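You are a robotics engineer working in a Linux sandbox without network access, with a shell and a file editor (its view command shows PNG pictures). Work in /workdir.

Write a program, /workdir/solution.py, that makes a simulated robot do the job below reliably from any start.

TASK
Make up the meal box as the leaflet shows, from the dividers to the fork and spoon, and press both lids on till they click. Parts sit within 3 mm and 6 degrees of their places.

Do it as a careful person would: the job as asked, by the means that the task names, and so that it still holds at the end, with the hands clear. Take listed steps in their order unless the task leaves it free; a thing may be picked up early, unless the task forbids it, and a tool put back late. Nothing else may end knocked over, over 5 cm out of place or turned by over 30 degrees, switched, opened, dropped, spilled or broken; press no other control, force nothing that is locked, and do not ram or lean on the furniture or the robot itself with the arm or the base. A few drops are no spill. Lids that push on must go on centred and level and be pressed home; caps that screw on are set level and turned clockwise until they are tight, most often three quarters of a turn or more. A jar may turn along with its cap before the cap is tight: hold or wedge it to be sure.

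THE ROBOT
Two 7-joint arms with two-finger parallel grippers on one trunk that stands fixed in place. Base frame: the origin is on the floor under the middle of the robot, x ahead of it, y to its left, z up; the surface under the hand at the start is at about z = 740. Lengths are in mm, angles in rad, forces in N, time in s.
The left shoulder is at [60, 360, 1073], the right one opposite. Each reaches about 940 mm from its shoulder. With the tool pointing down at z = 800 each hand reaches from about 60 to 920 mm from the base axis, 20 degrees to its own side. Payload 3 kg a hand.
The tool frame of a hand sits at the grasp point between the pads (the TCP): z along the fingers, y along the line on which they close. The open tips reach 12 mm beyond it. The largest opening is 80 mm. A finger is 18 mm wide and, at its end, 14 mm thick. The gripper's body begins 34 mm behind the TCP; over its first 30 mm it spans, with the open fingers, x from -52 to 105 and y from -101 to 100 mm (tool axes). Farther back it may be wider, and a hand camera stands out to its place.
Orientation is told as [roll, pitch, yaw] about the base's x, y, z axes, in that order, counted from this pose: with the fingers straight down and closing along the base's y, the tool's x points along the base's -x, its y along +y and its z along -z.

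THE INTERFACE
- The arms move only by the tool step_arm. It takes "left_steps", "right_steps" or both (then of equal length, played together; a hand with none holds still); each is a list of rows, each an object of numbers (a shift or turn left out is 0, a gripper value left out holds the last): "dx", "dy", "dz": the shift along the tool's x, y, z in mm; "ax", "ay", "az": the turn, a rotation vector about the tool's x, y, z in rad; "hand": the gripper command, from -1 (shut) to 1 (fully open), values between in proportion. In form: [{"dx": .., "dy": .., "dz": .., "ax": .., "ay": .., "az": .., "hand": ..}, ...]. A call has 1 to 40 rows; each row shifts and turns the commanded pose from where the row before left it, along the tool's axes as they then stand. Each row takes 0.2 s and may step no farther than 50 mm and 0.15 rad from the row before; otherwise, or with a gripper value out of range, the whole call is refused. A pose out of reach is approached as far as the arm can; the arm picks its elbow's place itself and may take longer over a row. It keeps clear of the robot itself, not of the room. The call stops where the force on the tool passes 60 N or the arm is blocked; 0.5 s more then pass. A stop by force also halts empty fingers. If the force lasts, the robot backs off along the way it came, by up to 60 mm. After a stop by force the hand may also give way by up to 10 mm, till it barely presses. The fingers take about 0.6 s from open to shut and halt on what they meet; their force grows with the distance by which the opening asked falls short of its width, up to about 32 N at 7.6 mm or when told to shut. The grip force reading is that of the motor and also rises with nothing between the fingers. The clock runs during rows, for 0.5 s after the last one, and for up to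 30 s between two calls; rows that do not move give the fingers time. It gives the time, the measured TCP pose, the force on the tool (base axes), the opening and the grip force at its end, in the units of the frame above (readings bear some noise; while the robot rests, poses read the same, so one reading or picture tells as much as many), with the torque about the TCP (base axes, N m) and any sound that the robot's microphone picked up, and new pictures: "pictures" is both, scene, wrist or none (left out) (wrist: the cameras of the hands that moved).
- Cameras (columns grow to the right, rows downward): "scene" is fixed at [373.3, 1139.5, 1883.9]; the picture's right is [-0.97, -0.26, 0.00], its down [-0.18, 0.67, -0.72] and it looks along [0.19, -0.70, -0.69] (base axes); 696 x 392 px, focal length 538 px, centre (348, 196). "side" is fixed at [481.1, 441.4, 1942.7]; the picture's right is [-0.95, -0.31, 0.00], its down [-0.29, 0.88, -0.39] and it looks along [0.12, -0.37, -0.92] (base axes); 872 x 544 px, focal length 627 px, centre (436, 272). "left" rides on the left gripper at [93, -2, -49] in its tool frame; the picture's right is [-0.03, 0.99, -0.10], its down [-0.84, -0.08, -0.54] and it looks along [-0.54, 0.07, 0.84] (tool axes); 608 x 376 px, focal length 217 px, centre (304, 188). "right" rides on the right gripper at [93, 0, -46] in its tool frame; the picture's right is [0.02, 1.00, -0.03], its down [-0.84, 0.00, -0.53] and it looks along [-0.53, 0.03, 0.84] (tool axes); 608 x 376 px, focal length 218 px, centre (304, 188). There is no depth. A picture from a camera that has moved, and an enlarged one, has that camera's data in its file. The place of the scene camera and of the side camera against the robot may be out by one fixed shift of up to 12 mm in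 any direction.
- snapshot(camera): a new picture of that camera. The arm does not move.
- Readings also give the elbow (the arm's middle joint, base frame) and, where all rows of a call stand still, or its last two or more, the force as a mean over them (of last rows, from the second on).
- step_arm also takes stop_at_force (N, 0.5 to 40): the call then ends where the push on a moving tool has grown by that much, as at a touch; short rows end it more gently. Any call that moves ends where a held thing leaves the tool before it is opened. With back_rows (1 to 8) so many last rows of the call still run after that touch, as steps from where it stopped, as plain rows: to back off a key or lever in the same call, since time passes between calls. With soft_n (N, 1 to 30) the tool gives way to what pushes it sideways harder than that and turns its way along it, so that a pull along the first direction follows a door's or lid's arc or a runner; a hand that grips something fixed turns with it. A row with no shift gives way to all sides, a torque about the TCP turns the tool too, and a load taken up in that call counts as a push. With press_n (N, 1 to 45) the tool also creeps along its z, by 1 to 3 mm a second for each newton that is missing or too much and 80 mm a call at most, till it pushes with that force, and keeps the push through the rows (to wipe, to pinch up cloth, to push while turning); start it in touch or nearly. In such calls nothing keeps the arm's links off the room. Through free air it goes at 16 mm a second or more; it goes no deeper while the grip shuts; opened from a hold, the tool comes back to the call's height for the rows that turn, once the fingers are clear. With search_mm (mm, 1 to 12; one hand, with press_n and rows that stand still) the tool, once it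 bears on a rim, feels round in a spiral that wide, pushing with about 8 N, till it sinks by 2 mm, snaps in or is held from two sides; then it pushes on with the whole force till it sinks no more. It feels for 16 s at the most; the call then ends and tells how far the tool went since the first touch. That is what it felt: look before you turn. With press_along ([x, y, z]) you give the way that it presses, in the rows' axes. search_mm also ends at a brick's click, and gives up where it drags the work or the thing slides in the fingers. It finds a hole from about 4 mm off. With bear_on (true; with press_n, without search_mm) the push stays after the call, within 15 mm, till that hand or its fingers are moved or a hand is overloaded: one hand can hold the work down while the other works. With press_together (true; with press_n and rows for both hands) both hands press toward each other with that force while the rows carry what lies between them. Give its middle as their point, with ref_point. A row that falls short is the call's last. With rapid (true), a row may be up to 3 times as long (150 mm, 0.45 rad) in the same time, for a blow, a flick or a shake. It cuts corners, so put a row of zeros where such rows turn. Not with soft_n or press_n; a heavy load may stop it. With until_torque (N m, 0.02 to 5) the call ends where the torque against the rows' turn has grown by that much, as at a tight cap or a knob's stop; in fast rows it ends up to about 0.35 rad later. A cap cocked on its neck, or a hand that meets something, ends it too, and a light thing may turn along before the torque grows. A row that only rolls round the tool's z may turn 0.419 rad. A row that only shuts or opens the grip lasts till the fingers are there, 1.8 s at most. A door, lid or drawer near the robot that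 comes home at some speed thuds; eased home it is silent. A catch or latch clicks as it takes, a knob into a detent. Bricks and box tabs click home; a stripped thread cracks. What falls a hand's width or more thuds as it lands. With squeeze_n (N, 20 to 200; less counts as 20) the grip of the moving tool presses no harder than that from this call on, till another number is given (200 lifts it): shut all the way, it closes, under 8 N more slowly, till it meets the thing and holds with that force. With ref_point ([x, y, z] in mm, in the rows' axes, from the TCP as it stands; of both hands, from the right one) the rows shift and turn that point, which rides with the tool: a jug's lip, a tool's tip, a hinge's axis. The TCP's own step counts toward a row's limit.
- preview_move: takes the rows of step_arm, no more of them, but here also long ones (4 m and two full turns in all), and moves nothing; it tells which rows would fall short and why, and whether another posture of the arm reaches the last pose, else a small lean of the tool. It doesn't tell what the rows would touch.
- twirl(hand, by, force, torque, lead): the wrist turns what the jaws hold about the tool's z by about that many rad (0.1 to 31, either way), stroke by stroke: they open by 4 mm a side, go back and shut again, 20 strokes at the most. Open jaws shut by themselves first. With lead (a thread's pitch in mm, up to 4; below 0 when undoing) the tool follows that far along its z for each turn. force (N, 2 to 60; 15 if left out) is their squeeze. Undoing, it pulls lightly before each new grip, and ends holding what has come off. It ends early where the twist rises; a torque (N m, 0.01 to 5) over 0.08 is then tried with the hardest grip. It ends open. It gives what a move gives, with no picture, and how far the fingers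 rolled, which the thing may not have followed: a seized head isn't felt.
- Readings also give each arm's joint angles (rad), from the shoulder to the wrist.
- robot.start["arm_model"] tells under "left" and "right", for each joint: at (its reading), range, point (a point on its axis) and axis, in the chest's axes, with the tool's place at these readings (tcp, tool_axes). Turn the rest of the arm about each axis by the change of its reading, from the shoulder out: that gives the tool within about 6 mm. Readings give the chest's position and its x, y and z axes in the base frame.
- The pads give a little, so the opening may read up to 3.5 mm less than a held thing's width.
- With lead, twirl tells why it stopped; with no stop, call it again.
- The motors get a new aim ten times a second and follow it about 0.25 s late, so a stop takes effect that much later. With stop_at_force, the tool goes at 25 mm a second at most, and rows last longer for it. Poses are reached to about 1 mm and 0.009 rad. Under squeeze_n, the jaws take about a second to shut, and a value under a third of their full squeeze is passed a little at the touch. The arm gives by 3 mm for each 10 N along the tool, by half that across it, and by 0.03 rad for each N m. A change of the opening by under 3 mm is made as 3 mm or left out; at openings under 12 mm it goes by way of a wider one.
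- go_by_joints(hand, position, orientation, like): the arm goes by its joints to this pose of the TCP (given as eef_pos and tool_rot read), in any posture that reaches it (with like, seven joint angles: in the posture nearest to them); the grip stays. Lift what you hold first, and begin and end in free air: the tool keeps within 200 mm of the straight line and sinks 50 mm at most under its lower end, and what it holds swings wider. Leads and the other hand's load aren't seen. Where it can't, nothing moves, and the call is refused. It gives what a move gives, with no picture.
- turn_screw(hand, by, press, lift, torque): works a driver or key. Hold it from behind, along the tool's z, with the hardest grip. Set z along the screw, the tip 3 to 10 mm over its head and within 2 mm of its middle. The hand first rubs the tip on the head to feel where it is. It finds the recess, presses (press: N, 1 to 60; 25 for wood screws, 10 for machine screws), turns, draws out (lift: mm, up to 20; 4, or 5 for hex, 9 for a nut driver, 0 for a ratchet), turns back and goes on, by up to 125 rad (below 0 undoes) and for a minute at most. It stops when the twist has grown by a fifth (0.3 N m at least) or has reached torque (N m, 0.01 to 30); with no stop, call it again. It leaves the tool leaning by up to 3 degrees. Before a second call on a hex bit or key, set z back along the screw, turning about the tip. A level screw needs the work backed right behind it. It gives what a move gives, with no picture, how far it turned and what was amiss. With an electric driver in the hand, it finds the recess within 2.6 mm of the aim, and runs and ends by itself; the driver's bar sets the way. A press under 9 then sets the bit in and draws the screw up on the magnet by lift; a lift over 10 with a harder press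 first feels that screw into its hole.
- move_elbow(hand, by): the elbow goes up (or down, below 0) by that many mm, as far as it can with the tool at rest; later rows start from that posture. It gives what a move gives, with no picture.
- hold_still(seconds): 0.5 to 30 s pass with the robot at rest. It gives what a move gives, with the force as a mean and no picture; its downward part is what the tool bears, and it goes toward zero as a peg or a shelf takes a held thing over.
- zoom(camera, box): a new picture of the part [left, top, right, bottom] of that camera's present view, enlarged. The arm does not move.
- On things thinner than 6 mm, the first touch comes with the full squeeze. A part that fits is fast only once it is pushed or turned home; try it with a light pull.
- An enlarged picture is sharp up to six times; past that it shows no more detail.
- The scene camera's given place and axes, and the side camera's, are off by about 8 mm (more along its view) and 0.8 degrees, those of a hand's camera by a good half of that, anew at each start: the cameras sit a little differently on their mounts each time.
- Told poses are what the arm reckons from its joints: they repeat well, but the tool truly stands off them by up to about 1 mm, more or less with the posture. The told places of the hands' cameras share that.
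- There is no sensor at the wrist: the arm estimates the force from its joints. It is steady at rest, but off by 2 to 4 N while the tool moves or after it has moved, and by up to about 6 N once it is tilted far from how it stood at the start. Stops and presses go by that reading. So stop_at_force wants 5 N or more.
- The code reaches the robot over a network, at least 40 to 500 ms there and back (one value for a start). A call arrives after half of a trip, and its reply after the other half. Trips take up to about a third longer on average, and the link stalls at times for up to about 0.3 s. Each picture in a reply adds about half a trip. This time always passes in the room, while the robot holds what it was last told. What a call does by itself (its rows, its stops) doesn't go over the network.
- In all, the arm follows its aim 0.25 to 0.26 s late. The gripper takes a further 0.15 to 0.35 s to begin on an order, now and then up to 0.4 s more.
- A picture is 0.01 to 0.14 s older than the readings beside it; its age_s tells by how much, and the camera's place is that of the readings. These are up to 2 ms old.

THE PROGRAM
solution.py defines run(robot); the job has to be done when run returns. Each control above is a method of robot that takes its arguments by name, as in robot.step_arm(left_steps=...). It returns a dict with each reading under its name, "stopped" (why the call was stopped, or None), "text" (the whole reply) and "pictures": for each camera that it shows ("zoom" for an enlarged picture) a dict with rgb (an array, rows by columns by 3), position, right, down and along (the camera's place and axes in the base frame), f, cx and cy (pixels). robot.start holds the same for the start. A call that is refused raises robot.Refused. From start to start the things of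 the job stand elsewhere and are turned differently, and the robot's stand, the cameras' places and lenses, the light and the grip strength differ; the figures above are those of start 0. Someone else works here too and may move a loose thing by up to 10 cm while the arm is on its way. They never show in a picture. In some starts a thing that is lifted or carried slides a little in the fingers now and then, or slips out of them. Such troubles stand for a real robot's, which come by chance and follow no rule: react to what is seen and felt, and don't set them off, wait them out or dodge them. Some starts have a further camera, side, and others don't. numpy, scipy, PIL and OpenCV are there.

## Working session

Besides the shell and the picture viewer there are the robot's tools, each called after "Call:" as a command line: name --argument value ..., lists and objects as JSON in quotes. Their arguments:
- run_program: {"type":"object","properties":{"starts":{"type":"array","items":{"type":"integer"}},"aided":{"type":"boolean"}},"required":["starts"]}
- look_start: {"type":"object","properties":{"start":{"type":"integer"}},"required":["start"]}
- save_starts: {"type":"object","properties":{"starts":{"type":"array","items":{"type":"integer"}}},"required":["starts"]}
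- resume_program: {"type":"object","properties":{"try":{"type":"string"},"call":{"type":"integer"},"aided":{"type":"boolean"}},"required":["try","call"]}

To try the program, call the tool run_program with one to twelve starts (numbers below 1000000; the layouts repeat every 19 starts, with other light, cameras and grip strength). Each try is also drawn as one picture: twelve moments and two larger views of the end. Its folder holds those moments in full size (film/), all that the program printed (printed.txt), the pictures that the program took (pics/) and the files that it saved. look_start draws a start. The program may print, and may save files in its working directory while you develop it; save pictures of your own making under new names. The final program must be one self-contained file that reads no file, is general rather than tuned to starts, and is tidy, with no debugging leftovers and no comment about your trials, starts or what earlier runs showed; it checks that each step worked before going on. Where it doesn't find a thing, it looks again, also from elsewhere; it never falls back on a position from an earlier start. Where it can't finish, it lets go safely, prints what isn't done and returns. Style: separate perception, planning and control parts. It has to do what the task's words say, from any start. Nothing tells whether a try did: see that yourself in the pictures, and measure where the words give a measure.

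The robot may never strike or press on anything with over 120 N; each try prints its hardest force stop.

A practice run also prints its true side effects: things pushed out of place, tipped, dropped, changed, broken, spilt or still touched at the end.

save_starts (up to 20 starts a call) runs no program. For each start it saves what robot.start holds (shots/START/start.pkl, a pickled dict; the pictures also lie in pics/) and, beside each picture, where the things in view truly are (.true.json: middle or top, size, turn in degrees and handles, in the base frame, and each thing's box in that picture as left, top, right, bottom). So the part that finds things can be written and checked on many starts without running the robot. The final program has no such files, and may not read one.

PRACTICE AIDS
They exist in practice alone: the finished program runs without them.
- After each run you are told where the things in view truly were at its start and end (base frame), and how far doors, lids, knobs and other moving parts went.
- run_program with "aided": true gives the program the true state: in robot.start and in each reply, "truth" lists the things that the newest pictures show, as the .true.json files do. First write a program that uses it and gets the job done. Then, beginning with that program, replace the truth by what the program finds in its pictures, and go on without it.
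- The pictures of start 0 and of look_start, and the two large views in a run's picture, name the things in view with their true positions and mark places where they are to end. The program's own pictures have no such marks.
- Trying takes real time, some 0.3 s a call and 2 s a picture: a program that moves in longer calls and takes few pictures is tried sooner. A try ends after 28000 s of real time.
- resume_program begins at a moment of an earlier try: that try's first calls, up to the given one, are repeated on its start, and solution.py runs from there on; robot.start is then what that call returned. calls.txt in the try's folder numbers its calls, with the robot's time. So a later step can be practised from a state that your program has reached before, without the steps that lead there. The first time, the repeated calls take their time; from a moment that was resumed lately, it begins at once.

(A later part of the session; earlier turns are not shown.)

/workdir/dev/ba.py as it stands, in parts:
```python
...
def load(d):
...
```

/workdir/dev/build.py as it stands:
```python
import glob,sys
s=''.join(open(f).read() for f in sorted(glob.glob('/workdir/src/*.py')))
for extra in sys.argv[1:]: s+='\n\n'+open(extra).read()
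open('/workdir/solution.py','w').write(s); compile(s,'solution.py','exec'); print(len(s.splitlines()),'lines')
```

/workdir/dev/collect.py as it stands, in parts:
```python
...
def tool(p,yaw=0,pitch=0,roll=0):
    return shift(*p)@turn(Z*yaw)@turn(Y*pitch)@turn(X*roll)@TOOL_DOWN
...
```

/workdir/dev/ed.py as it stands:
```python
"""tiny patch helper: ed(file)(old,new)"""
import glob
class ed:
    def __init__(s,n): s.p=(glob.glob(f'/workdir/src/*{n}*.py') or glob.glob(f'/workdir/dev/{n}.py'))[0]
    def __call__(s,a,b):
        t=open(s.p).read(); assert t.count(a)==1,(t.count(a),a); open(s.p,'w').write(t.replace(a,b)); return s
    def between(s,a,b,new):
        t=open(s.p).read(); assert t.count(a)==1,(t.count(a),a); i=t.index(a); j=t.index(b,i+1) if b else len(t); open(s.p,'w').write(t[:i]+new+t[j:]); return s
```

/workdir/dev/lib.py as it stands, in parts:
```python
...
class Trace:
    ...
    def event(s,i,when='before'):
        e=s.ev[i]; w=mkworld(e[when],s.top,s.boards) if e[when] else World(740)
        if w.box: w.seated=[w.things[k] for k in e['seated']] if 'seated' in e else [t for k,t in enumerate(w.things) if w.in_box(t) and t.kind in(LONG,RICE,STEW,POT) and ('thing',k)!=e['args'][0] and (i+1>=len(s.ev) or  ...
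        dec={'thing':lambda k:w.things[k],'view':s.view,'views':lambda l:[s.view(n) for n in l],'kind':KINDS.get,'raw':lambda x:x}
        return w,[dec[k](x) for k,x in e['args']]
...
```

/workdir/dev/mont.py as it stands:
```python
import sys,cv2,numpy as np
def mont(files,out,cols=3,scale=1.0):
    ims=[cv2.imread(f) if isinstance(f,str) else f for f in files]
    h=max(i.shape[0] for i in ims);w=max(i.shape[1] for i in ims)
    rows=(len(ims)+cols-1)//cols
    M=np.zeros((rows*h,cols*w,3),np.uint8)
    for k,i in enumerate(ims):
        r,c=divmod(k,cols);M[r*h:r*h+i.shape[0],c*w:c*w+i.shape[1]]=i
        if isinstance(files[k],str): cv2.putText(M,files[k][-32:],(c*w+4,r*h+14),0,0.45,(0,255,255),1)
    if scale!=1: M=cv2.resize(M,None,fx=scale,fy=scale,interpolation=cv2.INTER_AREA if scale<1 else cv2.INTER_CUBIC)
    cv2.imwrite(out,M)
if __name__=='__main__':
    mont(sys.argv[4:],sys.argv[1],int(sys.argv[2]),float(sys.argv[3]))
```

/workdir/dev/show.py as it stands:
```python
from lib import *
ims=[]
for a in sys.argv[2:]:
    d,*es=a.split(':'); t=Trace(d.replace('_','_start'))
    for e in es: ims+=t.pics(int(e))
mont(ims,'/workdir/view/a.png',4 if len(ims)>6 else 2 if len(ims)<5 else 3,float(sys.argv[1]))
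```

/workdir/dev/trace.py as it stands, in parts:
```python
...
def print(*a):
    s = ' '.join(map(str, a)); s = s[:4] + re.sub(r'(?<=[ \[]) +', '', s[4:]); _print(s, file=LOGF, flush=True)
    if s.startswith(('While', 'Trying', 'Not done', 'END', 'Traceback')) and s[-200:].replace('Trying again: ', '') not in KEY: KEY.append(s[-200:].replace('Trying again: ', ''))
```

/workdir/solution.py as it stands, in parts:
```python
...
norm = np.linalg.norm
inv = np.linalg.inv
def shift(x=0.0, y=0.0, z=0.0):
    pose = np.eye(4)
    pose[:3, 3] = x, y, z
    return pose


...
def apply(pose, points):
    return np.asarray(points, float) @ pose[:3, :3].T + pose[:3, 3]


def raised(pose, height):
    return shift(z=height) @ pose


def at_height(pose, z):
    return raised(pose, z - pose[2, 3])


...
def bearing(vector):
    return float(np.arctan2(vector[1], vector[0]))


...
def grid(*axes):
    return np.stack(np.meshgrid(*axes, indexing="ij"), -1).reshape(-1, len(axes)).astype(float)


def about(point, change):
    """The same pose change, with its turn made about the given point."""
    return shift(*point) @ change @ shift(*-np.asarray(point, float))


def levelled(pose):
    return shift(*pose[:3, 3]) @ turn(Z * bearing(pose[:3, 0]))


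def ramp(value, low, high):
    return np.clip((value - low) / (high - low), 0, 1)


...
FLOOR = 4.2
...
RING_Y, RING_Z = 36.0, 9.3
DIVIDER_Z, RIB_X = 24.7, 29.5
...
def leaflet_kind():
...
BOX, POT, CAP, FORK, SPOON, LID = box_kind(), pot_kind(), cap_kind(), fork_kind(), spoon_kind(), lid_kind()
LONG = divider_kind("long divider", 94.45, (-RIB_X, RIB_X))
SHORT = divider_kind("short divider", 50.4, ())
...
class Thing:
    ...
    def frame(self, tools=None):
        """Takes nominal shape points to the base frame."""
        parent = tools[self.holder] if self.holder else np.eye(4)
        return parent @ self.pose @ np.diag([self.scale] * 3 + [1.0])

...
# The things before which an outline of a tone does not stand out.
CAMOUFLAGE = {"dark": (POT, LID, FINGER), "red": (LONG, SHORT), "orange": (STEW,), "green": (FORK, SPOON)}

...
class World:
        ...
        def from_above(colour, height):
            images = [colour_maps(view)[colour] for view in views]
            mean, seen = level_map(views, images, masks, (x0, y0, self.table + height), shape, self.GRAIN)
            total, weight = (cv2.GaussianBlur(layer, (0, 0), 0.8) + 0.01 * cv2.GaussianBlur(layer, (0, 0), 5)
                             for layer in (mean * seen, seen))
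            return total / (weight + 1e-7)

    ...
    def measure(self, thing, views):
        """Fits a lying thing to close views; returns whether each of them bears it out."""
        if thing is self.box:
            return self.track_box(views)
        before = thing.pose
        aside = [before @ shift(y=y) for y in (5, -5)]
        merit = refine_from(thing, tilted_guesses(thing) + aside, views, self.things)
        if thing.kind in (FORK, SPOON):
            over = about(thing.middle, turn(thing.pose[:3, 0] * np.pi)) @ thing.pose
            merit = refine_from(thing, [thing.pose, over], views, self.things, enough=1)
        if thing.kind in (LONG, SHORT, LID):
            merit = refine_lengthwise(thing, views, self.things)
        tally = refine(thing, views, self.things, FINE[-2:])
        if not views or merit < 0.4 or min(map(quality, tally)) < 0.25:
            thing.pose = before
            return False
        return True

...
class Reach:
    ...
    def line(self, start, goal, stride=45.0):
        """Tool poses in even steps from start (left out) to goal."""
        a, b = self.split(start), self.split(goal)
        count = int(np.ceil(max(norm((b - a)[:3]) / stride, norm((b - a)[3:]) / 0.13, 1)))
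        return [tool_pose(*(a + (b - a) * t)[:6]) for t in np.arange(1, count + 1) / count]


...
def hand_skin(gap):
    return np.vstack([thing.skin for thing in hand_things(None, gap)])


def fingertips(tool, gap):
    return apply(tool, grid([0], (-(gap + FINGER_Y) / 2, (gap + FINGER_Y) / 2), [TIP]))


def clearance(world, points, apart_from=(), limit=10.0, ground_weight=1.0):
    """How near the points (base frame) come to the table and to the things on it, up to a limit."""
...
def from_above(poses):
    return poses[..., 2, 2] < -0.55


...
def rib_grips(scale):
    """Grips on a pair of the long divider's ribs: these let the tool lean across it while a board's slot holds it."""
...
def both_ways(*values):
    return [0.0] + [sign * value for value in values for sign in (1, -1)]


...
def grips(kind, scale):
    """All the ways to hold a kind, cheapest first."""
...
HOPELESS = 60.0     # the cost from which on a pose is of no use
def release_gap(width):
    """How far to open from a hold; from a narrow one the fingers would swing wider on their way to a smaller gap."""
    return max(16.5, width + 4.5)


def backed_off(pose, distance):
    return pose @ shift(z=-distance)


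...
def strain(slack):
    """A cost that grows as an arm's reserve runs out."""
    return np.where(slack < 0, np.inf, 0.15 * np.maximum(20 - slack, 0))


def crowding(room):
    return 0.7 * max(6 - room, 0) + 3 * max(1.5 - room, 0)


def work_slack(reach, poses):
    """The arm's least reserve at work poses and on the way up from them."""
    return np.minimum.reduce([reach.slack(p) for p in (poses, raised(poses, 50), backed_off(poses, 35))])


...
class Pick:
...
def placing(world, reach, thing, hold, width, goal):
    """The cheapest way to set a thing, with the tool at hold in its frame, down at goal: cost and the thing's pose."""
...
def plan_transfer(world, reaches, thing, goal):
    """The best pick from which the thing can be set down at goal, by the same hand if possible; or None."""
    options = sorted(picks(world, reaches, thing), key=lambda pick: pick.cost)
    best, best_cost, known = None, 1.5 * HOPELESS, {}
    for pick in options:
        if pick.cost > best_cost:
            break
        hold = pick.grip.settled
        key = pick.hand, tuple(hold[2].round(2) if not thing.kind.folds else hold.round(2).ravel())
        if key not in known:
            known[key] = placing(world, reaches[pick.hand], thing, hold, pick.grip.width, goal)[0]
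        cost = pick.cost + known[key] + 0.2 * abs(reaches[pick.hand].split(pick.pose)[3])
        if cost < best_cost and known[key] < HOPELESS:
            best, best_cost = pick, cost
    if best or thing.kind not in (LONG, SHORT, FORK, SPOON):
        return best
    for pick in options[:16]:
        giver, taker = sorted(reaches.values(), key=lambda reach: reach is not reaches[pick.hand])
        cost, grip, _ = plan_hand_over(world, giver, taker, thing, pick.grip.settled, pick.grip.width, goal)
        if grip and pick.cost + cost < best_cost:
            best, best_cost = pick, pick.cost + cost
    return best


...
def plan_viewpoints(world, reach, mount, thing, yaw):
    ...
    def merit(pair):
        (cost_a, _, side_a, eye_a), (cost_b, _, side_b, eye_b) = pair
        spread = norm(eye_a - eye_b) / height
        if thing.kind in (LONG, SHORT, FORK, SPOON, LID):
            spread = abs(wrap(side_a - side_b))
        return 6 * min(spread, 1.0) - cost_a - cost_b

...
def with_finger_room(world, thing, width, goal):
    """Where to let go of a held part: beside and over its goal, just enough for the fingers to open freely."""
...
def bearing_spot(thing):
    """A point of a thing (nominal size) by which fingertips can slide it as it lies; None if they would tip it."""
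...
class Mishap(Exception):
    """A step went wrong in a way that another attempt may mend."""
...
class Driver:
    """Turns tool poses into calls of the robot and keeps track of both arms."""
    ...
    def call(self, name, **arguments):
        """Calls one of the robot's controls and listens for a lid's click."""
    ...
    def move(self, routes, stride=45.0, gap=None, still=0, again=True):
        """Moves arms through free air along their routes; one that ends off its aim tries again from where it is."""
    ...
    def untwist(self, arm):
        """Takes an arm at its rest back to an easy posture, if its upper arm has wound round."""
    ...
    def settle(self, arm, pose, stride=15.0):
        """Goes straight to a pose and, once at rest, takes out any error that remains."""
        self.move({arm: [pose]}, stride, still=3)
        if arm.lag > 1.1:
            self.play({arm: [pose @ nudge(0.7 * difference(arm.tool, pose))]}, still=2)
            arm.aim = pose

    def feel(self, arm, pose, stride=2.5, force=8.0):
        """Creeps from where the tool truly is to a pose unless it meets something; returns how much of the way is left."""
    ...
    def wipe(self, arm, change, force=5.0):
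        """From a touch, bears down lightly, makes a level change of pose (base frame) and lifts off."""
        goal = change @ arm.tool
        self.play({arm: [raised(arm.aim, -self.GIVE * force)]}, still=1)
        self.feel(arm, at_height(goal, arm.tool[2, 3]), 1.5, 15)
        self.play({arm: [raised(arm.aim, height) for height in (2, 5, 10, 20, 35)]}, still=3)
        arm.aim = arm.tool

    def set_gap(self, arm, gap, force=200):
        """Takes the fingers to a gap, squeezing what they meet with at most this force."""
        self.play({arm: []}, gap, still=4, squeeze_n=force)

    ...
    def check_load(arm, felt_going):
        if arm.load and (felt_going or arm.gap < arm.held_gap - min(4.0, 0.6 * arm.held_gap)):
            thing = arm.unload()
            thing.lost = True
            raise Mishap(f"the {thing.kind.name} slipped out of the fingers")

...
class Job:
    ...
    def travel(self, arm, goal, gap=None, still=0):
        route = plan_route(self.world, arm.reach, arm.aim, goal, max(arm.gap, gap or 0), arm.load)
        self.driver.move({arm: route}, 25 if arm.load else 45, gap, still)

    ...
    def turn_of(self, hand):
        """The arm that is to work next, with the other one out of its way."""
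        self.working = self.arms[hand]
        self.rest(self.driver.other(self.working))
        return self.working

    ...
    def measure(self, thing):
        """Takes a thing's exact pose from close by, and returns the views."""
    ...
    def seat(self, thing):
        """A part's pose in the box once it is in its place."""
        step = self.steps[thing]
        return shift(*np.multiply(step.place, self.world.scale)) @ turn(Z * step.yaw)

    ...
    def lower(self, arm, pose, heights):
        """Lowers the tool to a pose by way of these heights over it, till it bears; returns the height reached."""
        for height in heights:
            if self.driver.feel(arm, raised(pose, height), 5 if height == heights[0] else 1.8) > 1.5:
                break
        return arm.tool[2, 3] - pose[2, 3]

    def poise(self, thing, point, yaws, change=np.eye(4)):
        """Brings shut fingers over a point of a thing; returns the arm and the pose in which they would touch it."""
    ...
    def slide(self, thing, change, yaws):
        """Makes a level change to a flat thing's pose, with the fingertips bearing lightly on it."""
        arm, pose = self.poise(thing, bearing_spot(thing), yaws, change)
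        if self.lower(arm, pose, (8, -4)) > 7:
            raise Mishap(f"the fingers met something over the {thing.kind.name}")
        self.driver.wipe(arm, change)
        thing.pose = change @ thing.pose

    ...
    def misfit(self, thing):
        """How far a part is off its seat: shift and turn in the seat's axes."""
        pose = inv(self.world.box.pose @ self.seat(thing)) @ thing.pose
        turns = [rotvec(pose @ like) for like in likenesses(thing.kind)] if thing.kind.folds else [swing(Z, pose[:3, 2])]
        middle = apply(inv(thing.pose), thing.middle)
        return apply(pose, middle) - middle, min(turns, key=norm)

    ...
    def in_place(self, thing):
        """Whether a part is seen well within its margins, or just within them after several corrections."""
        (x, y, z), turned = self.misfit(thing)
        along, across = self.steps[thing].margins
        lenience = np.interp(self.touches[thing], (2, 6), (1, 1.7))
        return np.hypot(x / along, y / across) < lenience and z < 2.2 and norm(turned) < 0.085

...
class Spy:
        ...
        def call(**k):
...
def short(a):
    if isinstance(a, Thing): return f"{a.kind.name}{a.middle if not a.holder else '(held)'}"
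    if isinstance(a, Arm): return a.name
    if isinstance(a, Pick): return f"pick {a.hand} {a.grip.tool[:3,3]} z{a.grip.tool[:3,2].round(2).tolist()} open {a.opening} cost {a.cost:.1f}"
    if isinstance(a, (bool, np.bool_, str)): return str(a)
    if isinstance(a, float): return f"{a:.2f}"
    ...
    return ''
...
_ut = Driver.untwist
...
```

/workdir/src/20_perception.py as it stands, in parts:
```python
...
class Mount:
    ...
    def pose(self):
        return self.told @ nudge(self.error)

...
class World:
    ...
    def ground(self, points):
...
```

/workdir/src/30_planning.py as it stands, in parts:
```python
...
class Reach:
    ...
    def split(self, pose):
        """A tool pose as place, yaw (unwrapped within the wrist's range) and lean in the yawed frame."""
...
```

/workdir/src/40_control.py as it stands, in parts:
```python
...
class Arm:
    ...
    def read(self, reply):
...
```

```bash
cd /workdir/dev && cat > t_y.py <<'E'
from lib import *
ims=[]
for r in ('026_start19','026_start28','026_start33','026_start20','018_start5','026_start23'):
    t=Trace(r); i=[k for k,e in enumerate(t.ev) if e['name']=='measure' and e['before'][e['args'][0][1]][0]=='long divider'][0]
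    w,a=t.event(i,'after'); L=a[0]
    print(r,'foot',round(L.pose[2,3]-w.table,1),'on board share',(w.ground(L.skin)>w.table).mean().round(2),[l for l in open(t.d+'/trace.txt').read().split('take long')[1].split('\n')][1])
    ims+=[v.rgb[::-1,::-1,::-1].copy() for v in a[1][:1]]
cv2.imwrite('/workdir/view/a.png',np.vstack([np.hstack(ims[k:k+2]) for k in (0,2,4)]))
E
python3 t_y.py
```

```text
026_start19 foot 9.1 on board share 0.79    pick left [-49.9 9.9 27.9] z[0.0, -0.39, -0.92] open 31 cost 29.4
026_start28 foot 8.6 on board share 1.0    pick left [29.9 13.1 24.3] z[-0.0, -0.39, -0.92] open 22 cost 7.2
026_start33 foot 8.7 on board share 1.0    pick left [-28.2 12.4 23.5] z[0.0, -0.3, -0.96] open 22 cost 6.4
026_start20 foot 8.5 on board share 1.0    pick left [0. 1.4 25.1] z[-0.0, -0.07, -1.0] open 18 cost 4.5
018_start5 foot 8.7 on board share 0.54    pick left [-68.9 5.3 28. ] z[0.15, -0.22, -0.96] open 24 cost 16.8
026_start23 foot 0.2 on board share 0.0    pick left [0. 1.4 24.4] z[-0.0, -0.07, -1.0] open 17 cost 4.0
```

View /workdir/view/a.png

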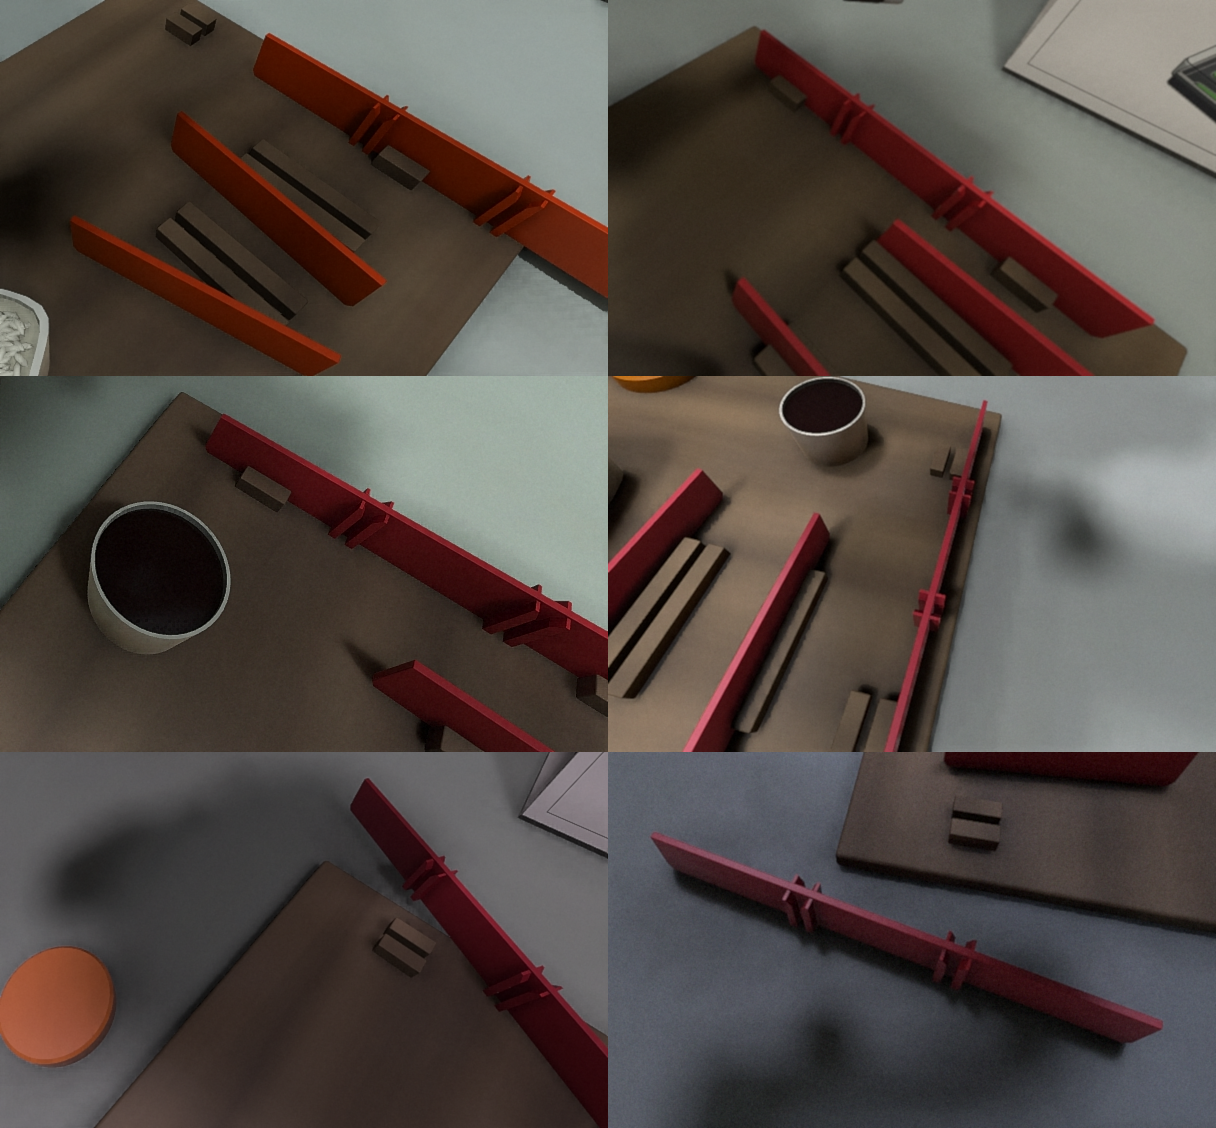

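```bash
cd /workdir/runs && grep -v JOINTS 026_start23/trace.txt | awk '/take spoon/{f=1} /take box lid/{f=0} f' | grep -v "match_up\|measure box" | cut -c1-130 | head -90
```

```text
#352 take spoon[637.9 -364.7 757.4]
   pick right [5.5 0. 16.4] z[0.0, 0.0, -1.0] open 19 cost 0.0
  E80 missing spoon[637.9 -364.7 757.4] -> d[0. 0. -0. 0. 0. -0.] | spoon:97/94 box l:0/0
   #357 r stop_8 z769.5 F[1 0 -1] g19.2 
   #358 r squee200 z769.1 F[1 0 -1] g7.2 
#359 put right
  E81 measure_load spoon(held) -> True d[0.6 0.3 0.8 1.2 -0.2 0.1] | spoon:39/71,49/113,89/57,94/81
   #368 r stop_8 z796.5 F[1 0 0] g7.2 
   #369 r stop_8 z791.6 F[0 0 0] g7.2 
   #370 r stop_8 z780.5 F[2 -1 0] g7.2 touch 
   lowered to 17.0 [-0.4 0.5 -17. -0. -0.3 -0.3]
  E83 measure_load spoon(held) -> True d[0.2 0.2 -0.1 0.6 -0.9 0.1] | spoon:53/72,54/116,93/75,96/104
   #377 r stop_8 z796.5 F[1 0 -1] g7.0 
   #378 r stop_8 z790.5 F[1 1 -1] g7.0 
   #379 r stop_8 z780.5 F[2 0 -1] g7.0 touch 
   lowered to 17.7 [0. -0.1 -17.7 0. -0. 0.4]
  E85 measure_load spoon(held) -> True d[0.4 0.1 0.5 0.4 -0.4 -0. ] | spoon:53/74,54/117,91/76,98/103
   #386 r stop_8 z796.6 F[1 0 -1] g7.0 
   #387 r stop_8 z790.9 F[1 1 -1] g7.0 
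   #388 r stop_8 z780.4 F[2 0 0] g7.0 touch 
   lowered to 17.7 [-0.3 -0.2 -17.7 -0.1 -0. -0.2]
  E87 measure_load spoon(held) -> True d[0.2 -0. 0.3 -0. 0. 0.1] | spoon:51/72,54/117,95/74,100/104
   #395 r stop_8 z797.4 F[0 0 -1] g7.0 
   #396 r stop_8 z790.8 F[0 0 -1] g7.0 
   #397 r stop_8 z780.4 F[2 0 -1] g7.0 touch 
   lowered to 17.7 [-0.9 0. -17.7 -0.3 -0. -0.3]
Trying again: the spoon does not go into its seat.
#399 put right
  E89 measure_load spoon(held) -> True d[0.2 -0.1 0.3 -0.2 -0.2 -0.2] | spoon:54/74,55/116,92/64,99/91
   #407 r stop_8 z801.8 F[1 0 0] g7.0 
   #408 r stop_8 z795.8 F[1 0 -1] g7.0 
   #409 r stop_8 z770.3 F[1 0 -1] g7.0 
   #410 r stop_8 z766.5 F[2 0 0] g7.0 
   lowered to -1.2 [-0.2 0.5 1.2 -0.2 -0.1 0.2]
   #411 r squee200 z766.5 F[2 0 0] g17.0 
  E92 measure spoon[685.8 90.1 750.1] -> True d[0.2 -0.6 -6.2 -2.8 -0.8 -0.5] | spoon:82/93,93/90
MISFIT spoon [-0.5 5.9 0.3] [-3. -0.7 -0.7]
#417 slide spoon[685.8 90.1 750.1]
   #424 l stop_8 z767.4 F[1 1 2] g0.0 
   #425 l stop_8 z760.3 F[0 1 8] g0.0 
   lowered to 0.1 [-1. -0.4 -0.1 0.1 -0.1 0.2]
   #427 l stop_15 z759.9 F[4 0 9] g0.0 
  E94 measure spoon[680.2 93.3 749.3] -> True d[-0.7 3.7 -0.7 -0.1 0.2 -0.9] | spoon:85/91,90/88
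MISFIT spoon [-0.8 4. -0.5] [-3. -0.6 -1. ]
#432 slide spoon[680.2 93.3 749.3]
   #435 l stop_8 z767.5 F[1 1 1] g0.0 
   #436 l stop_8 z760.8 F[1 1 2] g0.0 touch 
   lowered to 1.3 [-0.9 0.4 -1.3 -0.2 -0.2 0.3]
   #438 l stop_15 z760.6 F[2 0 4] g0.0 
  E96 measure spoon[677.2 93.8 749.8] -> True d[0.7 0.6 0.5 0.7 -0.3 -0.3] | spoon:83/90,94/95
MISFIT spoon [0.6 0.9 -0. ] [-2.3 -1. -0.3]
#443 check_cutlery
  E98 measure fork[701.8 78.7 750.1] -> True d[-0.5 1. -0.3 -0.2 -0.3 -0.1] | fork:88/73,77/103
MISFIT fork [-0. -0.5 0.2] [0.7 -0.5 0.3]
  E100 measure spoon[677.3 93.8 750. ] -> True d[0.1 0.3 0.2 0.9 -0.1 0.2] | spoon:84/73,89/110
MISFIT spoon [0.6 1.1 0.2] [-1.5 -1.1 -0.2]
```

```bash
cd /workdir/runs && grep -v JOINTS 026_start33/trace.txt | awk '/take spoon/{f=1} /put /{if(f)exit} f' | cut -c1-130 | head -40; cd ../dev; python3 - <<'E'
import pickle
s=pickle.load(open('/workdir/shots/0/start.pkl','rb')); print(s['arm_model']['left']['range'])
E
```

```text
#332 take spoon[640.1 -443. 741.8]
   pick right [5.7 0. 18.5] z[0.0, 0.0, -1.0] open 19 cost 3.0
  E74 missing spoon[640.1 -443. 741.8] -> d[0. -0. 0. 0. 0. -0.] | spoon:98/109
   #337 r stop_8 z760.8 F[1 0 1] g18.9 touch 
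Trying again: the fingers met something on the way to the spoon.
  E75 measure spoon[640.4 -443.6 741.9] -> True d[0.6 0.3 0.1 1.1 0.3 0.3] | spoon:90/237,82/152
#342 take spoon[640.4 -443.6 741.9]
   pick right [-13.4 -2.5 20.8] z[-0.3, 0.14, -0.94] open 27 cost 12.7
  E76 missing spoon[640.4 -443.6 741.9] -> d[0. -0. 0. -0. 0. -0.] | spoon:95/107
   #347 r stop_8 z758.1 F[-1 -2 4] g26.8 
   #348 r squee200 z759.4 F[1 -1 7] g0.0 
   #349 r squee200 z759.9 F[1 0 1] g27.0 
Trying again: the fingers did not close on the spoon.
  E77 measure spoon[633.3 -447. 741.6] -> True d[1. -7.8 -0.3 -0.2 -0.3 -2.8] | spoon:76/148,88/147
#354 take spoon[633.3 -447. 741.6]
   pick right [-13.4 0. 18.9] z[-0.3, 0.0, -0.96] open 21 cost 9.5
  E78 missing spoon[633.3 -447. 741.6] -> d[0. -0. 0. 0. -0. -0.] | spoon:98/97
   #358 r stop_8 z761.4 F[0 0 2] g21.1 touch 
Trying again: the fingers met something on the way to the spoon.
  E79 measure spoon[633.3 -446.9 741.7] -> True d[-0.1 -0. 0.1 0.2 0.3 0.1] | spoon:78/150,89/179
#363 take spoon[633.3 -446.9 741.7]
   pick right [5.7 -2.5 21.3] z[0.15, 0.15, -0.98] open 25 cost 21.4
  E80 missing spoon[633.3 -446.9 741.7] -> d[0. 0. 0. 0. 0. -0.] | spoon:95/117
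   #367 r stop_8 z758.1 F[-1 1 2] g25.2 
   #368 r squee200 z759.2 F[1 0 4] g6.5 
[[-2.86234, 2.86234], [-1.72788, 1.72788], [-2.86234, 2.86234], [0.10472, 3.03687], [-2.86234, 2.86234], [-0.57596, 3.12414], [-3.64774, 2.07694]]
```

```bash
cd /workdir/dev; python3 show.py 1 026_23:85 026_33:73; grep -c . ../runs/026_start23/trace.txt; grep "MISFIT fork" ../runs/026_start23/trace.txt
```

```text
328
MISFIT fork [-0.9 -8.9 -0.1] [1.2 -0.4 0. ]
MISFIT fork [-0.7 -8.8 -0.2] [0.9 -0.5 0.5]
MISFIT fork [-0.6 -7.4 0.2] [1.4 -0.2 1.1]
MISFIT fork [0.1 -5.5 0. ] [1.3 -0.2 0.9]
MISFIT fork [-0.7 -2.3 -0.1] [0.5 -0.6 0.3]
MISFIT fork [0.5 -1.5 0.5] [0.8 -0.3 0.4]
MISFIT fork [-0. -0.5 0.2] [0.7 -0.5 0.3]
MISFIT fork [-0. -0.5 0.2] [0.7 -0.5 0.3]
```

View /workdir/view/a.png

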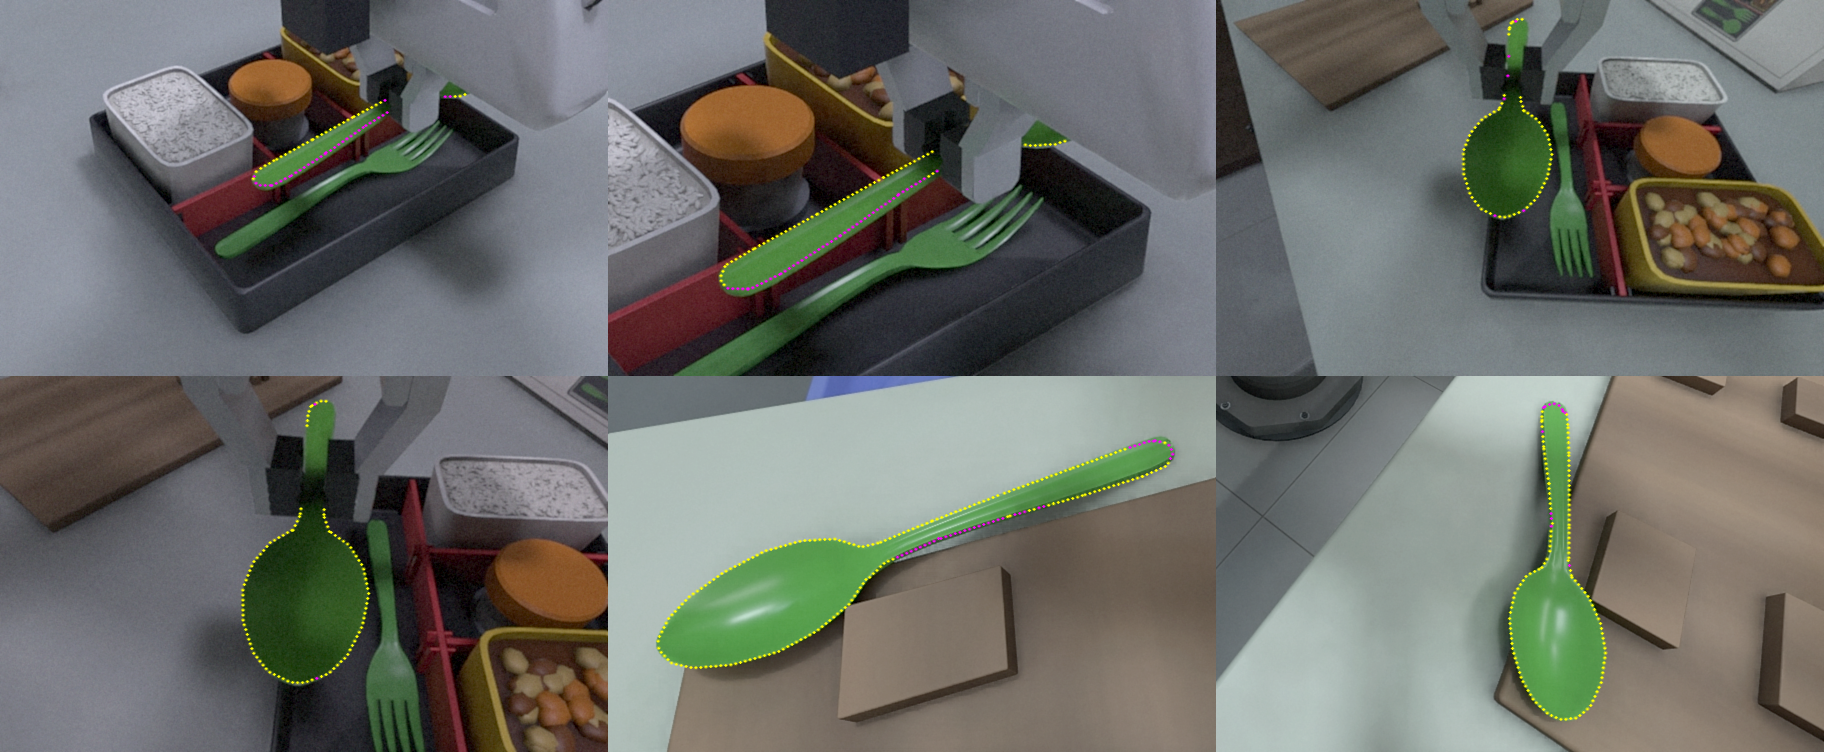

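```bash
cd /workdir/runs && grep -v JOINTS 026_start23/trace.txt | awk '/MISFIT fork/{f=1} /take spoon/{exit} f' | cut -c1-110; cd ../dev; cat slides.py | head -30; python3 slides.py '026_*' | cut -c1-150 | head -50
```

```text
MISFIT fork [-0.9 -8.9 -0.1] [1.2 -0.4 0. ]
#291 slide fork[675.9 95.3 749.7]
   #295 l stop_8 z768.6 F[1 0 0] g0.0 
   #296 l stop_8 z760.2 F[1 0 8] g0.0 
   lowered to 0.0 [-0.9 -0.2 -0. 0.1 -0.2 0. ]
   #298 l stop_15 z759.8 F[-1 0 9] g0.0 
  E69 measure box[717.5 68.8 754.1] -> True d[0.7 8. -0. 0. 0. -0.7] | box:78/156,91/217 long :92/136,90/31
  E70 measure fork[682.7 90.8 749.6] -> True d[-0.7 -8.7 0.1 -0.3 -0.1 0.5] | fork:94/131,91/92
MISFIT fork [-0.7 -8.8 -0.2] [0.9 -0.5 0.5]
#303 slide fork[682.7 90.8 749.6]
   #306 l stop_8 z768.6 F[1 0 1] g0.0 
   #307 l stop_8 z759.9 F[-1 0 7] g0.0 
   lowered to -0.1 [-0.9 -0. 0.1 -0.1 -0.3 -0.1]
   #309 l stop_15 z759.8 F[-1 2 8] g0.0 
  E71 measure box[723.7 64.4 754.1] -> True d[0.6 7.6 0. 0. 0. -0.8] | box:99/155,95/214 long :88/130,96/70
  E72 measure fork[690.5 85.9 750. ] -> True d[-0.6 -7.2 0.5 0.5 0.3 1.1] | fork:91/117,90/103
MISFIT fork [-0.6 -7.4 0.2] [1.4 -0.2 1.1]
#314 slide fork[690.5 85.9 750. ]
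   #317 l stop_8 z768.3 F[1 1 1] g0.0 
   #318 l stop_8 z759.8 F[2 1 7] g0.0 
   lowered to -0.8 [-1.5 0.2 0.8 0.3 -0. -0.2]
   #320 l stop_15 z759.8 F[-1 2 9] g0.0 
  E73 measure box[728. 60.8 754.1] -> True d[0.7 5.5 -0. 0. 0. -0.6] | box:99/164,97/215 long :88/128,93/68
  E74 measure fork[696.1 81.2 749.8] -> True d[0.1 -5.4 -0. -0.1 -0. 0.9] | fork:91/115,92/105
MISFIT fork [0.1 -5.5 0. ] [1.3 -0.2 0.9]
#325 slide fork[696.1 81.2 749.8]
   #328 l stop_8 z768.4 F[0 -1 2] g0.0 
   #329 l stop_8 z760.2 F[-1 -1 6] g0.0 
   lowered to -0.2 [-1.4 -0.1 0.2 0.1 -0.1 0.3]
   #331 l stop_15 z759.9 F[-1 1 7] g0.0 
  E75 measure box[730.3 59.3 754.1] -> True d[0. 2.8 -0. 0. 0. -0.2] | box:79/167,95/214 long :93/145,82/44
  E76 measure fork[701.7 78.6 749.8] -> True d[-0.6 -2.2 -0. -0.8 -0.4 0.3] | fork:97/132,93/69
MISFIT fork [-0.7 -2.3 -0.1] [0.5 -0.6 0.3]
#336 slide fork[701.7 78.6 749.8]
   #339 l stop_8 z768.0 F[1 2 2] g0.0 
   #340 l stop_8 z759.8 F[-1 3 7] g0.0 
   lowered to -0.1 [-1.4 -0.1 0.1 0.3 -0.4 -0.1]
   #342 l stop_15 z760.0 F[-1 2 8] g0.0 
  E77 measure box[731.6 58.1 754.1] -> True d[0.3 1.8 -0. 0. 0. -0.2] | box:97/167,99/210 long :85/131,85/78
  E78 measure fork[703.1 76.1 750.3] -> True d[0.6 -1.4 0.6 0.3 0.4 0.4] | fork:89/114,86/96
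MISFIT fork [0.5 -1.5 0.5] [0.8 -0.3 0.4]
  E79 measure spoon[637.9 -364.7 757.4] -> True d[0.5 -0.2 0.2 -1.8 -0.2 -0. ] | spoon:93/222,73/151
import sys,glob,re
for d in sorted(glob.glob('/workdir/runs/'+sys.argv[1].replace('_','_start'))):
  for k in ('fork','spoon'):
    out=[];pend=False;cur=None
    for l in open(d+'/trace.txt'):
        m=re.match(r'#\d+ (take|slide) (\w+)',l)
        if m:
            cur=m[2]
            if cur==k: out.append('P' if m[1]=='take' else '>'); pend=True
        if cur==k and 'passed its limit' in l: out.append('!60')
        m=re.match(rf'MISFIT {k} \[(.*?)\] \[(.*?)\]',l)
        if m and pend: a,b=m[1].split(),m[2].split(); out.append(f"({a[0]} {a[1]} {b[2]}°)"); pend=False
    if out: print(d.split('start')[-1],k[0],''.join(out))
10 f P(-1.3 -7.7 0.°)>(-0.7 1. -0.2°)
10 s P(0.4 5.4 0.3°)>(-0.5 1.1 -0.3°)
11 f P(-0.6 -8.2 -0.°)>(0.5 -0.2 -0.2°)
11 s PP(0.9 5. -0.5°)>(-0.6 0. 0.°)
17 f P(-2.2 -8.1 -0.3°)>(0.4 -0.5 -0.3°)
17 s P>P
19 f P(0.1 -8. -0.1°)>(0.9 -1.7 -0.5°)>(0.6 0.4 -0.1°)
19 s P(0.5 4.7 -0.9°)>(0.2 0.1 -0.3°)
20 f P(-0.5 -7.6 -0.2°)>(-0.7 0.3 -0.3°)>(-0.4 0.8 0.3°)
20 s P(0. 5.8 0.1°)>(-0.9 1.6 0.2°)>(-0.5 0.5 0.2°)
21 f P(0.4 -6.8 -0.3°)>(1.3 -0.7 -0.4°)
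21 s PPP(-0.6 5.8 -0.1°)>(1.1 0.4 0.1°)>(1.3 0.5 0.3°)
22 f P(-1.1 -9.7 0.°)>(-1.2 1.6 0.2°)>(0.1 0.8 0.2°)
22 s P(1.4 4.8 -0.6°)>(-0.1 1.8 0.2°)>(-0. 0.4 0.1°)
23 f P(-0.9 -8.9 0.°)>(-0.7 -8.8 0.5°)>(-0.6 -7.4 1.1°)>(0.1 -5.5 0.9°)>(-0.7 -2.3 0.3°)>(0.5 -1.5 0.4°)
23 s P(-0.5 5.9 -0.7°)>(-0.8 4. -1.°)>(0.6 0.9 -0.3°)
25 f P(-1.6 -7.3 -0.1°)>(-1. 0. 0.2°)
25 s P(-0.2 3.8 0.1°)>(-0.6 1.7 0.2°)>(0. 1.3 0.4°)
28 f P(0.2 -7.5 0.1°)>(-0.4 -0.9 -0.1°)
28 s P(2.1 4.8 -0.3°)>(-0.8 0.6 -0.1°)
33 f P(-0.2 -8. -0.4°)>(-0.8 0.4 0.1°)
33 s PPPP(-0.6 5.8 -0.1°)>(0.7 0.1 -0.1°)
55 f P(-0.8 -7.8 -0.3°)>(0.5 0.2 -0.2°)
55 s P!60P>P>P
```

```bash
cd /workdir && cp -r src src_026 && cd dev && python3 - <<'E'
from ed import ed
e=ed('shapes')
e('LEAFLET = leaflet_kind()\n','LEAFLET = leaflet_kind()\nDIVIDERS, CUTLERY = (LONG, SHORT), (FORK, SPOON)\n')
e=ed('planning')
e('both_ways(0.15, 0.3, 0.45, 0.6), both_ways(0.15), flip=np.pi)','both_ways(0.15, 0.3, 0.45, 0.6), flip=np.pi)')
e.between('def picks(world','def placing(','''def snagging(world, pose, opening):
    """A cost for bringing the fingertips down near where they have met something before."""
    return sum(12 * ramp(norm((tip - snag)[:2]), 40, 10) for tip in fingertips(pose, opening) for snag in world.snags
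               if tip[2] < snag[2] + 1)


def picks(world, reaches, thing, spread=8.0):
    """The best ways to take hold of a thing where it lies, for each hand."""
    choice = grips(thing.kind, thing.scale)
    if thing.kind is LONG and world.ground(apply(thing.frame(), grid((-RIB_X, RIB_X), (-5, 5), [0]))).min() > world.table:
        choice = choice + rib_grips(thing.scale)
    poses = thing.pose @ np.array([grip.tool for grip in choice])
    sunk = max(0.0, world.ground(thing.skin).min() - thing.skin[:, 2].min())

    def room_at(pose, gap):
        return clearance(world, apply(raised(pose, sunk + 0.5), hand_skin(round(gap))), [thing], ground_weight=3)

    found = []
    for hand, reach in reaches.items():
        costs = np.array([grip.cost for grip in choice]) + strain(work_slack(reach, poses))
        costs[~from_above(poses)] = np.inf
        best = HOPELESS
        for index in np.argsort(costs, kind="stable")[:600]:
            if costs[index] > best + spread:
                break
            grip, pose = choice[index], poses[index]
            options = []
            for play, extra in ((12, 0), (6, 2)):
                opening = round(min(80, grip.width + play + 40 * grip.roll))
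                room = min(room_at(pose, opening), room_at(backed_off(pose, 15), opening), room_at(pose, grip.width) + 1)
                options.append((costs[index] + extra + crowding(room), room, opening))
                if room > 2:
                    break
            cost, room, opening = min(options)
            snags = snagging(world, pose, opening)
            if room > -1.5 and snags < 40:
                found.append(Pick(hand, grip, pose, opening, cost + snags))
                best = min(best, cost + snags)
    return found


''')
e.between('def with_finger_room(','def bearing_spot(','''def with_finger_room(world, thing, width, goal):
    """Where to let go of a held part: beside and over its goal, just enough for the fingers to open freely."""
    shut, opened = (apply(inv(thing.pose), hand_skin(round(gap))) for gap in (width, release_gap(width) + 2))
    if thing.kind is POT:
        return raised(goal, max(0, thing.scale * (RING_Z - FLOOR) + 1.5 - opened[:, 2].min()))
    if thing.kind not in CUTLERY:
        return goal

    def cost(offset):
        _, y, z = offset
        rooms = [clearance(world, apply(goal @ shift(*offset), skin), limit=limit)
                 for skin, limit in ((shut, 2.0), (opened, 0.8))]
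        return abs(y) / 4 + z / 2 - 10 * sum(rooms)

    return goal @ shift(*min(grid([0], both_ways(*np.arange(0.5, 9.1, 0.5)), np.arange(2.5, 9)), key=cost))


''')
e=ed('control')
e('''        self.load = self.held_gap = None
''','''        self.load = self.held_gap = None
        self.stuck = False              # whether its joints have kept it from following a route
''')
e('''    @property
    def rest(self):''','''    @property
    def wound(self):
        """Whether it should change to an easy posture, and may: no load that could spill is swung about."""
        return (self.stuck or abs(self.joints[2]) > 1.0) and (not self.load or self.load.kind in DIVIDERS + CUTLERY)

    @property
    def rest(self):''')
e('''        elif short:
            raise''','''        elif short:
            short[0].stuck = not stopped
            raise''')
e.between('    def untwist(','    def settle(','''    def unwind(self, arm):
        """Takes an arm from free air to its rest by its joints, ending in an easy posture."""
        arm.stuck = False
        arm.read(self.call("go_by_joints", hand=arm.name, position=arm.rest[:3, 3].tolist(), orientation=[0, 0, 0],
                           like=arm.easy_joints))
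        arm.aim = arm.rest
        if arm.lag > 2:
            arm.aim = arm.tool
        self.check_load(arm, False)

''')
e.between('    def wipe(','    def set_gap(','''    def wipe(self, arm, change, depth):
        """From a touch, aims this much deeper, makes a level change of pose (base frame) and lifts off."""
        goal = change @ arm.tool
        self.play({arm: [at_height(arm.aim, arm.tool[2, 3] - depth)]}, still=1)
        self.feel(arm, at_height(goal, arm.tool[2, 3]), 1.5, 15)
        self.play({arm: [raised(arm.aim, height) for height in (2, 5, 10, 20, 35)]}, still=3)
        arm.aim = arm.tool

''')
e=ed('job')
e.between('    def rest(self, arm):','    def turn_of(','''    def rest(self, arm):
        if not np.allclose(arm.aim, arm.rest):
            self.travel(arm, arm.rest)
            if arm.wound:
                self.driver.unwind(arm)

''')
e('''            self.driver.move({empty: [backed_off(empty.aim, 80)]}, 15)
''','''            self.driver.move({empty: [backed_off(empty.aim, 80)]}, 15)
        self.rest(self.turn_of(taker.name))
''')
e.between('    def slide(self, thing, change, yaws):','    # ---- The steps','''    def slide(self, thing, change, yaws, depth=3.0):
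        """Makes a level change to a flat thing's pose, with the fingertips bearing lightly on it."""
        arm, pose = self.poise(thing, bearing_spot(thing), yaws, change)
        if self.lower(arm, pose, (8, -4)) > 7:
            raise Mishap(f"the fingers met something over the {thing.kind.name}")
        self.driver.wipe(arm, change, depth)
        thing.pose = change @ thing.pose

    def slide_home(self, thing):
        """Slides cutlery into its seat: more lightly if the box comes along, more firmly if the fingertips slip."""
        box, depth = self.world.box, 2.0
        while self.near_seat(thing) and not self.in_place(thing):
            change = at_height(box.pose @ self.seat(thing), thing.pose[2, 3]) @ inv(levelled(thing.pose))
            way, places = apply(change, thing.middle) - thing.middle, np.array([box.middle, thing.middle])
            self.slide(thing, change, bearing(thing.pose[:3, 1]) + np.array([0, np.pi]), depth)
            self.measure(thing)
            box_share, own_share = ([box.middle, thing.middle] - places) @ way / max(way @ way, 1)
            depth *= 0.4 if box_share > 0.4 else 1.6 if own_share < 0.4 else 1

''')
e('''    def work_on(self, thing):''','''    def near_seat(self, thing):
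        """Whether a part is cutlery that lies flat near its seat, and is still worth sliding."""
        (x, y, z), turned = self.misfit(thing)
        return (thing.kind in CUTLERY and abs(x) < 20 and abs(y) < 18 and z < 4 and norm(turned) < 0.4
                and self.touches[thing] < 12)

    def work_on(self, thing):''')
e('''        elif thing.kind in (FORK, SPOON) and abs(x) < 20 and abs(y) < 18 and z < 4 and norm(turned) < 0.4 and touches < 10:
            self.slide_home(thing)
''','''        elif self.near_seat(thing):
            self.slide_home(thing)
            return self.in_place(thing)
''')
e('''        return all([self.work_on(thing) for thing in self.steps if thing.kind in (FORK, SPOON)])
''','''        touches = self.touches.copy()
        return all([self.work_on(thing) for thing in self.steps if thing.kind in CUTLERY]) and touches == self.touches
''')
e('''            if lowest < self.world.table + 60:
                self.driver.move({arm: [raised(arm.aim, self.world.table + 65 - lowest)]}, 10)
''','''            if arm.stuck and arm.wound:
                self.driver.play({arm: arm.reach.line(arm.aim, at_height(arm.aim, arm.rest[2, 3]), 15)}, still=2)
                self.driver.unwind(arm)
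            elif lowest < self.world.table + 60:
                self.driver.move({arm: [raised(arm.aim, self.world.table + 65 - lowest)]}, 10)
''')
e=ed('trace')
e.between('_ut = Driver.untwist','_init = ','''_ut = Driver.unwind
def ut(d, arm):
    j = arm.joints; s = arm.stuck; _ut(d, arm); print('   JOINTS', arm.name, 'STUCK' * s, np.array(j), np.array(arm.joints))
Driver.unwind = ut
''')
E
cd ..; sed -i 's/in (LONG, SHORT, FORK, SPOON, LID)/in (*DIVIDERS, *CUTLERY, LID)/; s/in (LONG, SHORT, FORK, SPOON)/in DIVIDERS + CUTLERY/; s/in (FORK, SPOON)/in CUTLERY/; s/in (LONG, SHORT)\([: ]\)/in DIVIDERS\1/; s/"red": (LONG, SHORT)/"red": DIVIDERS/; s/"green": (FORK, SPOON)/"green": CUTLERY/' src/[2-5]*.py; python3 dev/build.py; python3 -m pyflakes solution.py 2>&1 | head; grep -n "E6[678] " runs/026_start23/trace.txt | cut -c1-80; grep -B6 "E67 " runs/026_start23/trace.txt | cut -c1-80
```

```text
2203 lines
python3.13: No module named pyflakes
173:  E66 match_up fork(held) box[710.7 73.6 754.1] -> d[-0.5 -0.1 -0.4 -0.1 0.1
181:  E67 measure box[710.9 73.5 754.1] -> True d[-0. 0.3 -0. 0. -0. 0.1] | box:
182:  E68 measure fork[675.9 95.3 749.7] -> True d[-0.6 0.3 -2.7 1.2 -0.6 0.2] |
   #282 r stop_8 z785.0 F[1 0 0] g6.8 
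   #283 r stop_8 z766.6 F[2 0 0] g6.8 
   #284 r stop_8 z761.9 F[0 0 0] g6.8 
   lowered to -1.2 [0.2 0.1 1.2 0. -0.2 0.1]
   #285 r squee200 z761.9 F[1 0 -1] g16.8 
   JOINTS left [0.5 -0.4 -0.7 2.6 -0.3 0.8 0. ] 
  E67 measure box[710.9 73.5 754.1] -> True d[-0. 0.3 -0. 0. -0. 0.1] | box:99/1
```

```bash
cd /workdir
python3 dev/build.py dev/trace.py
```

```text
2303 lines
```

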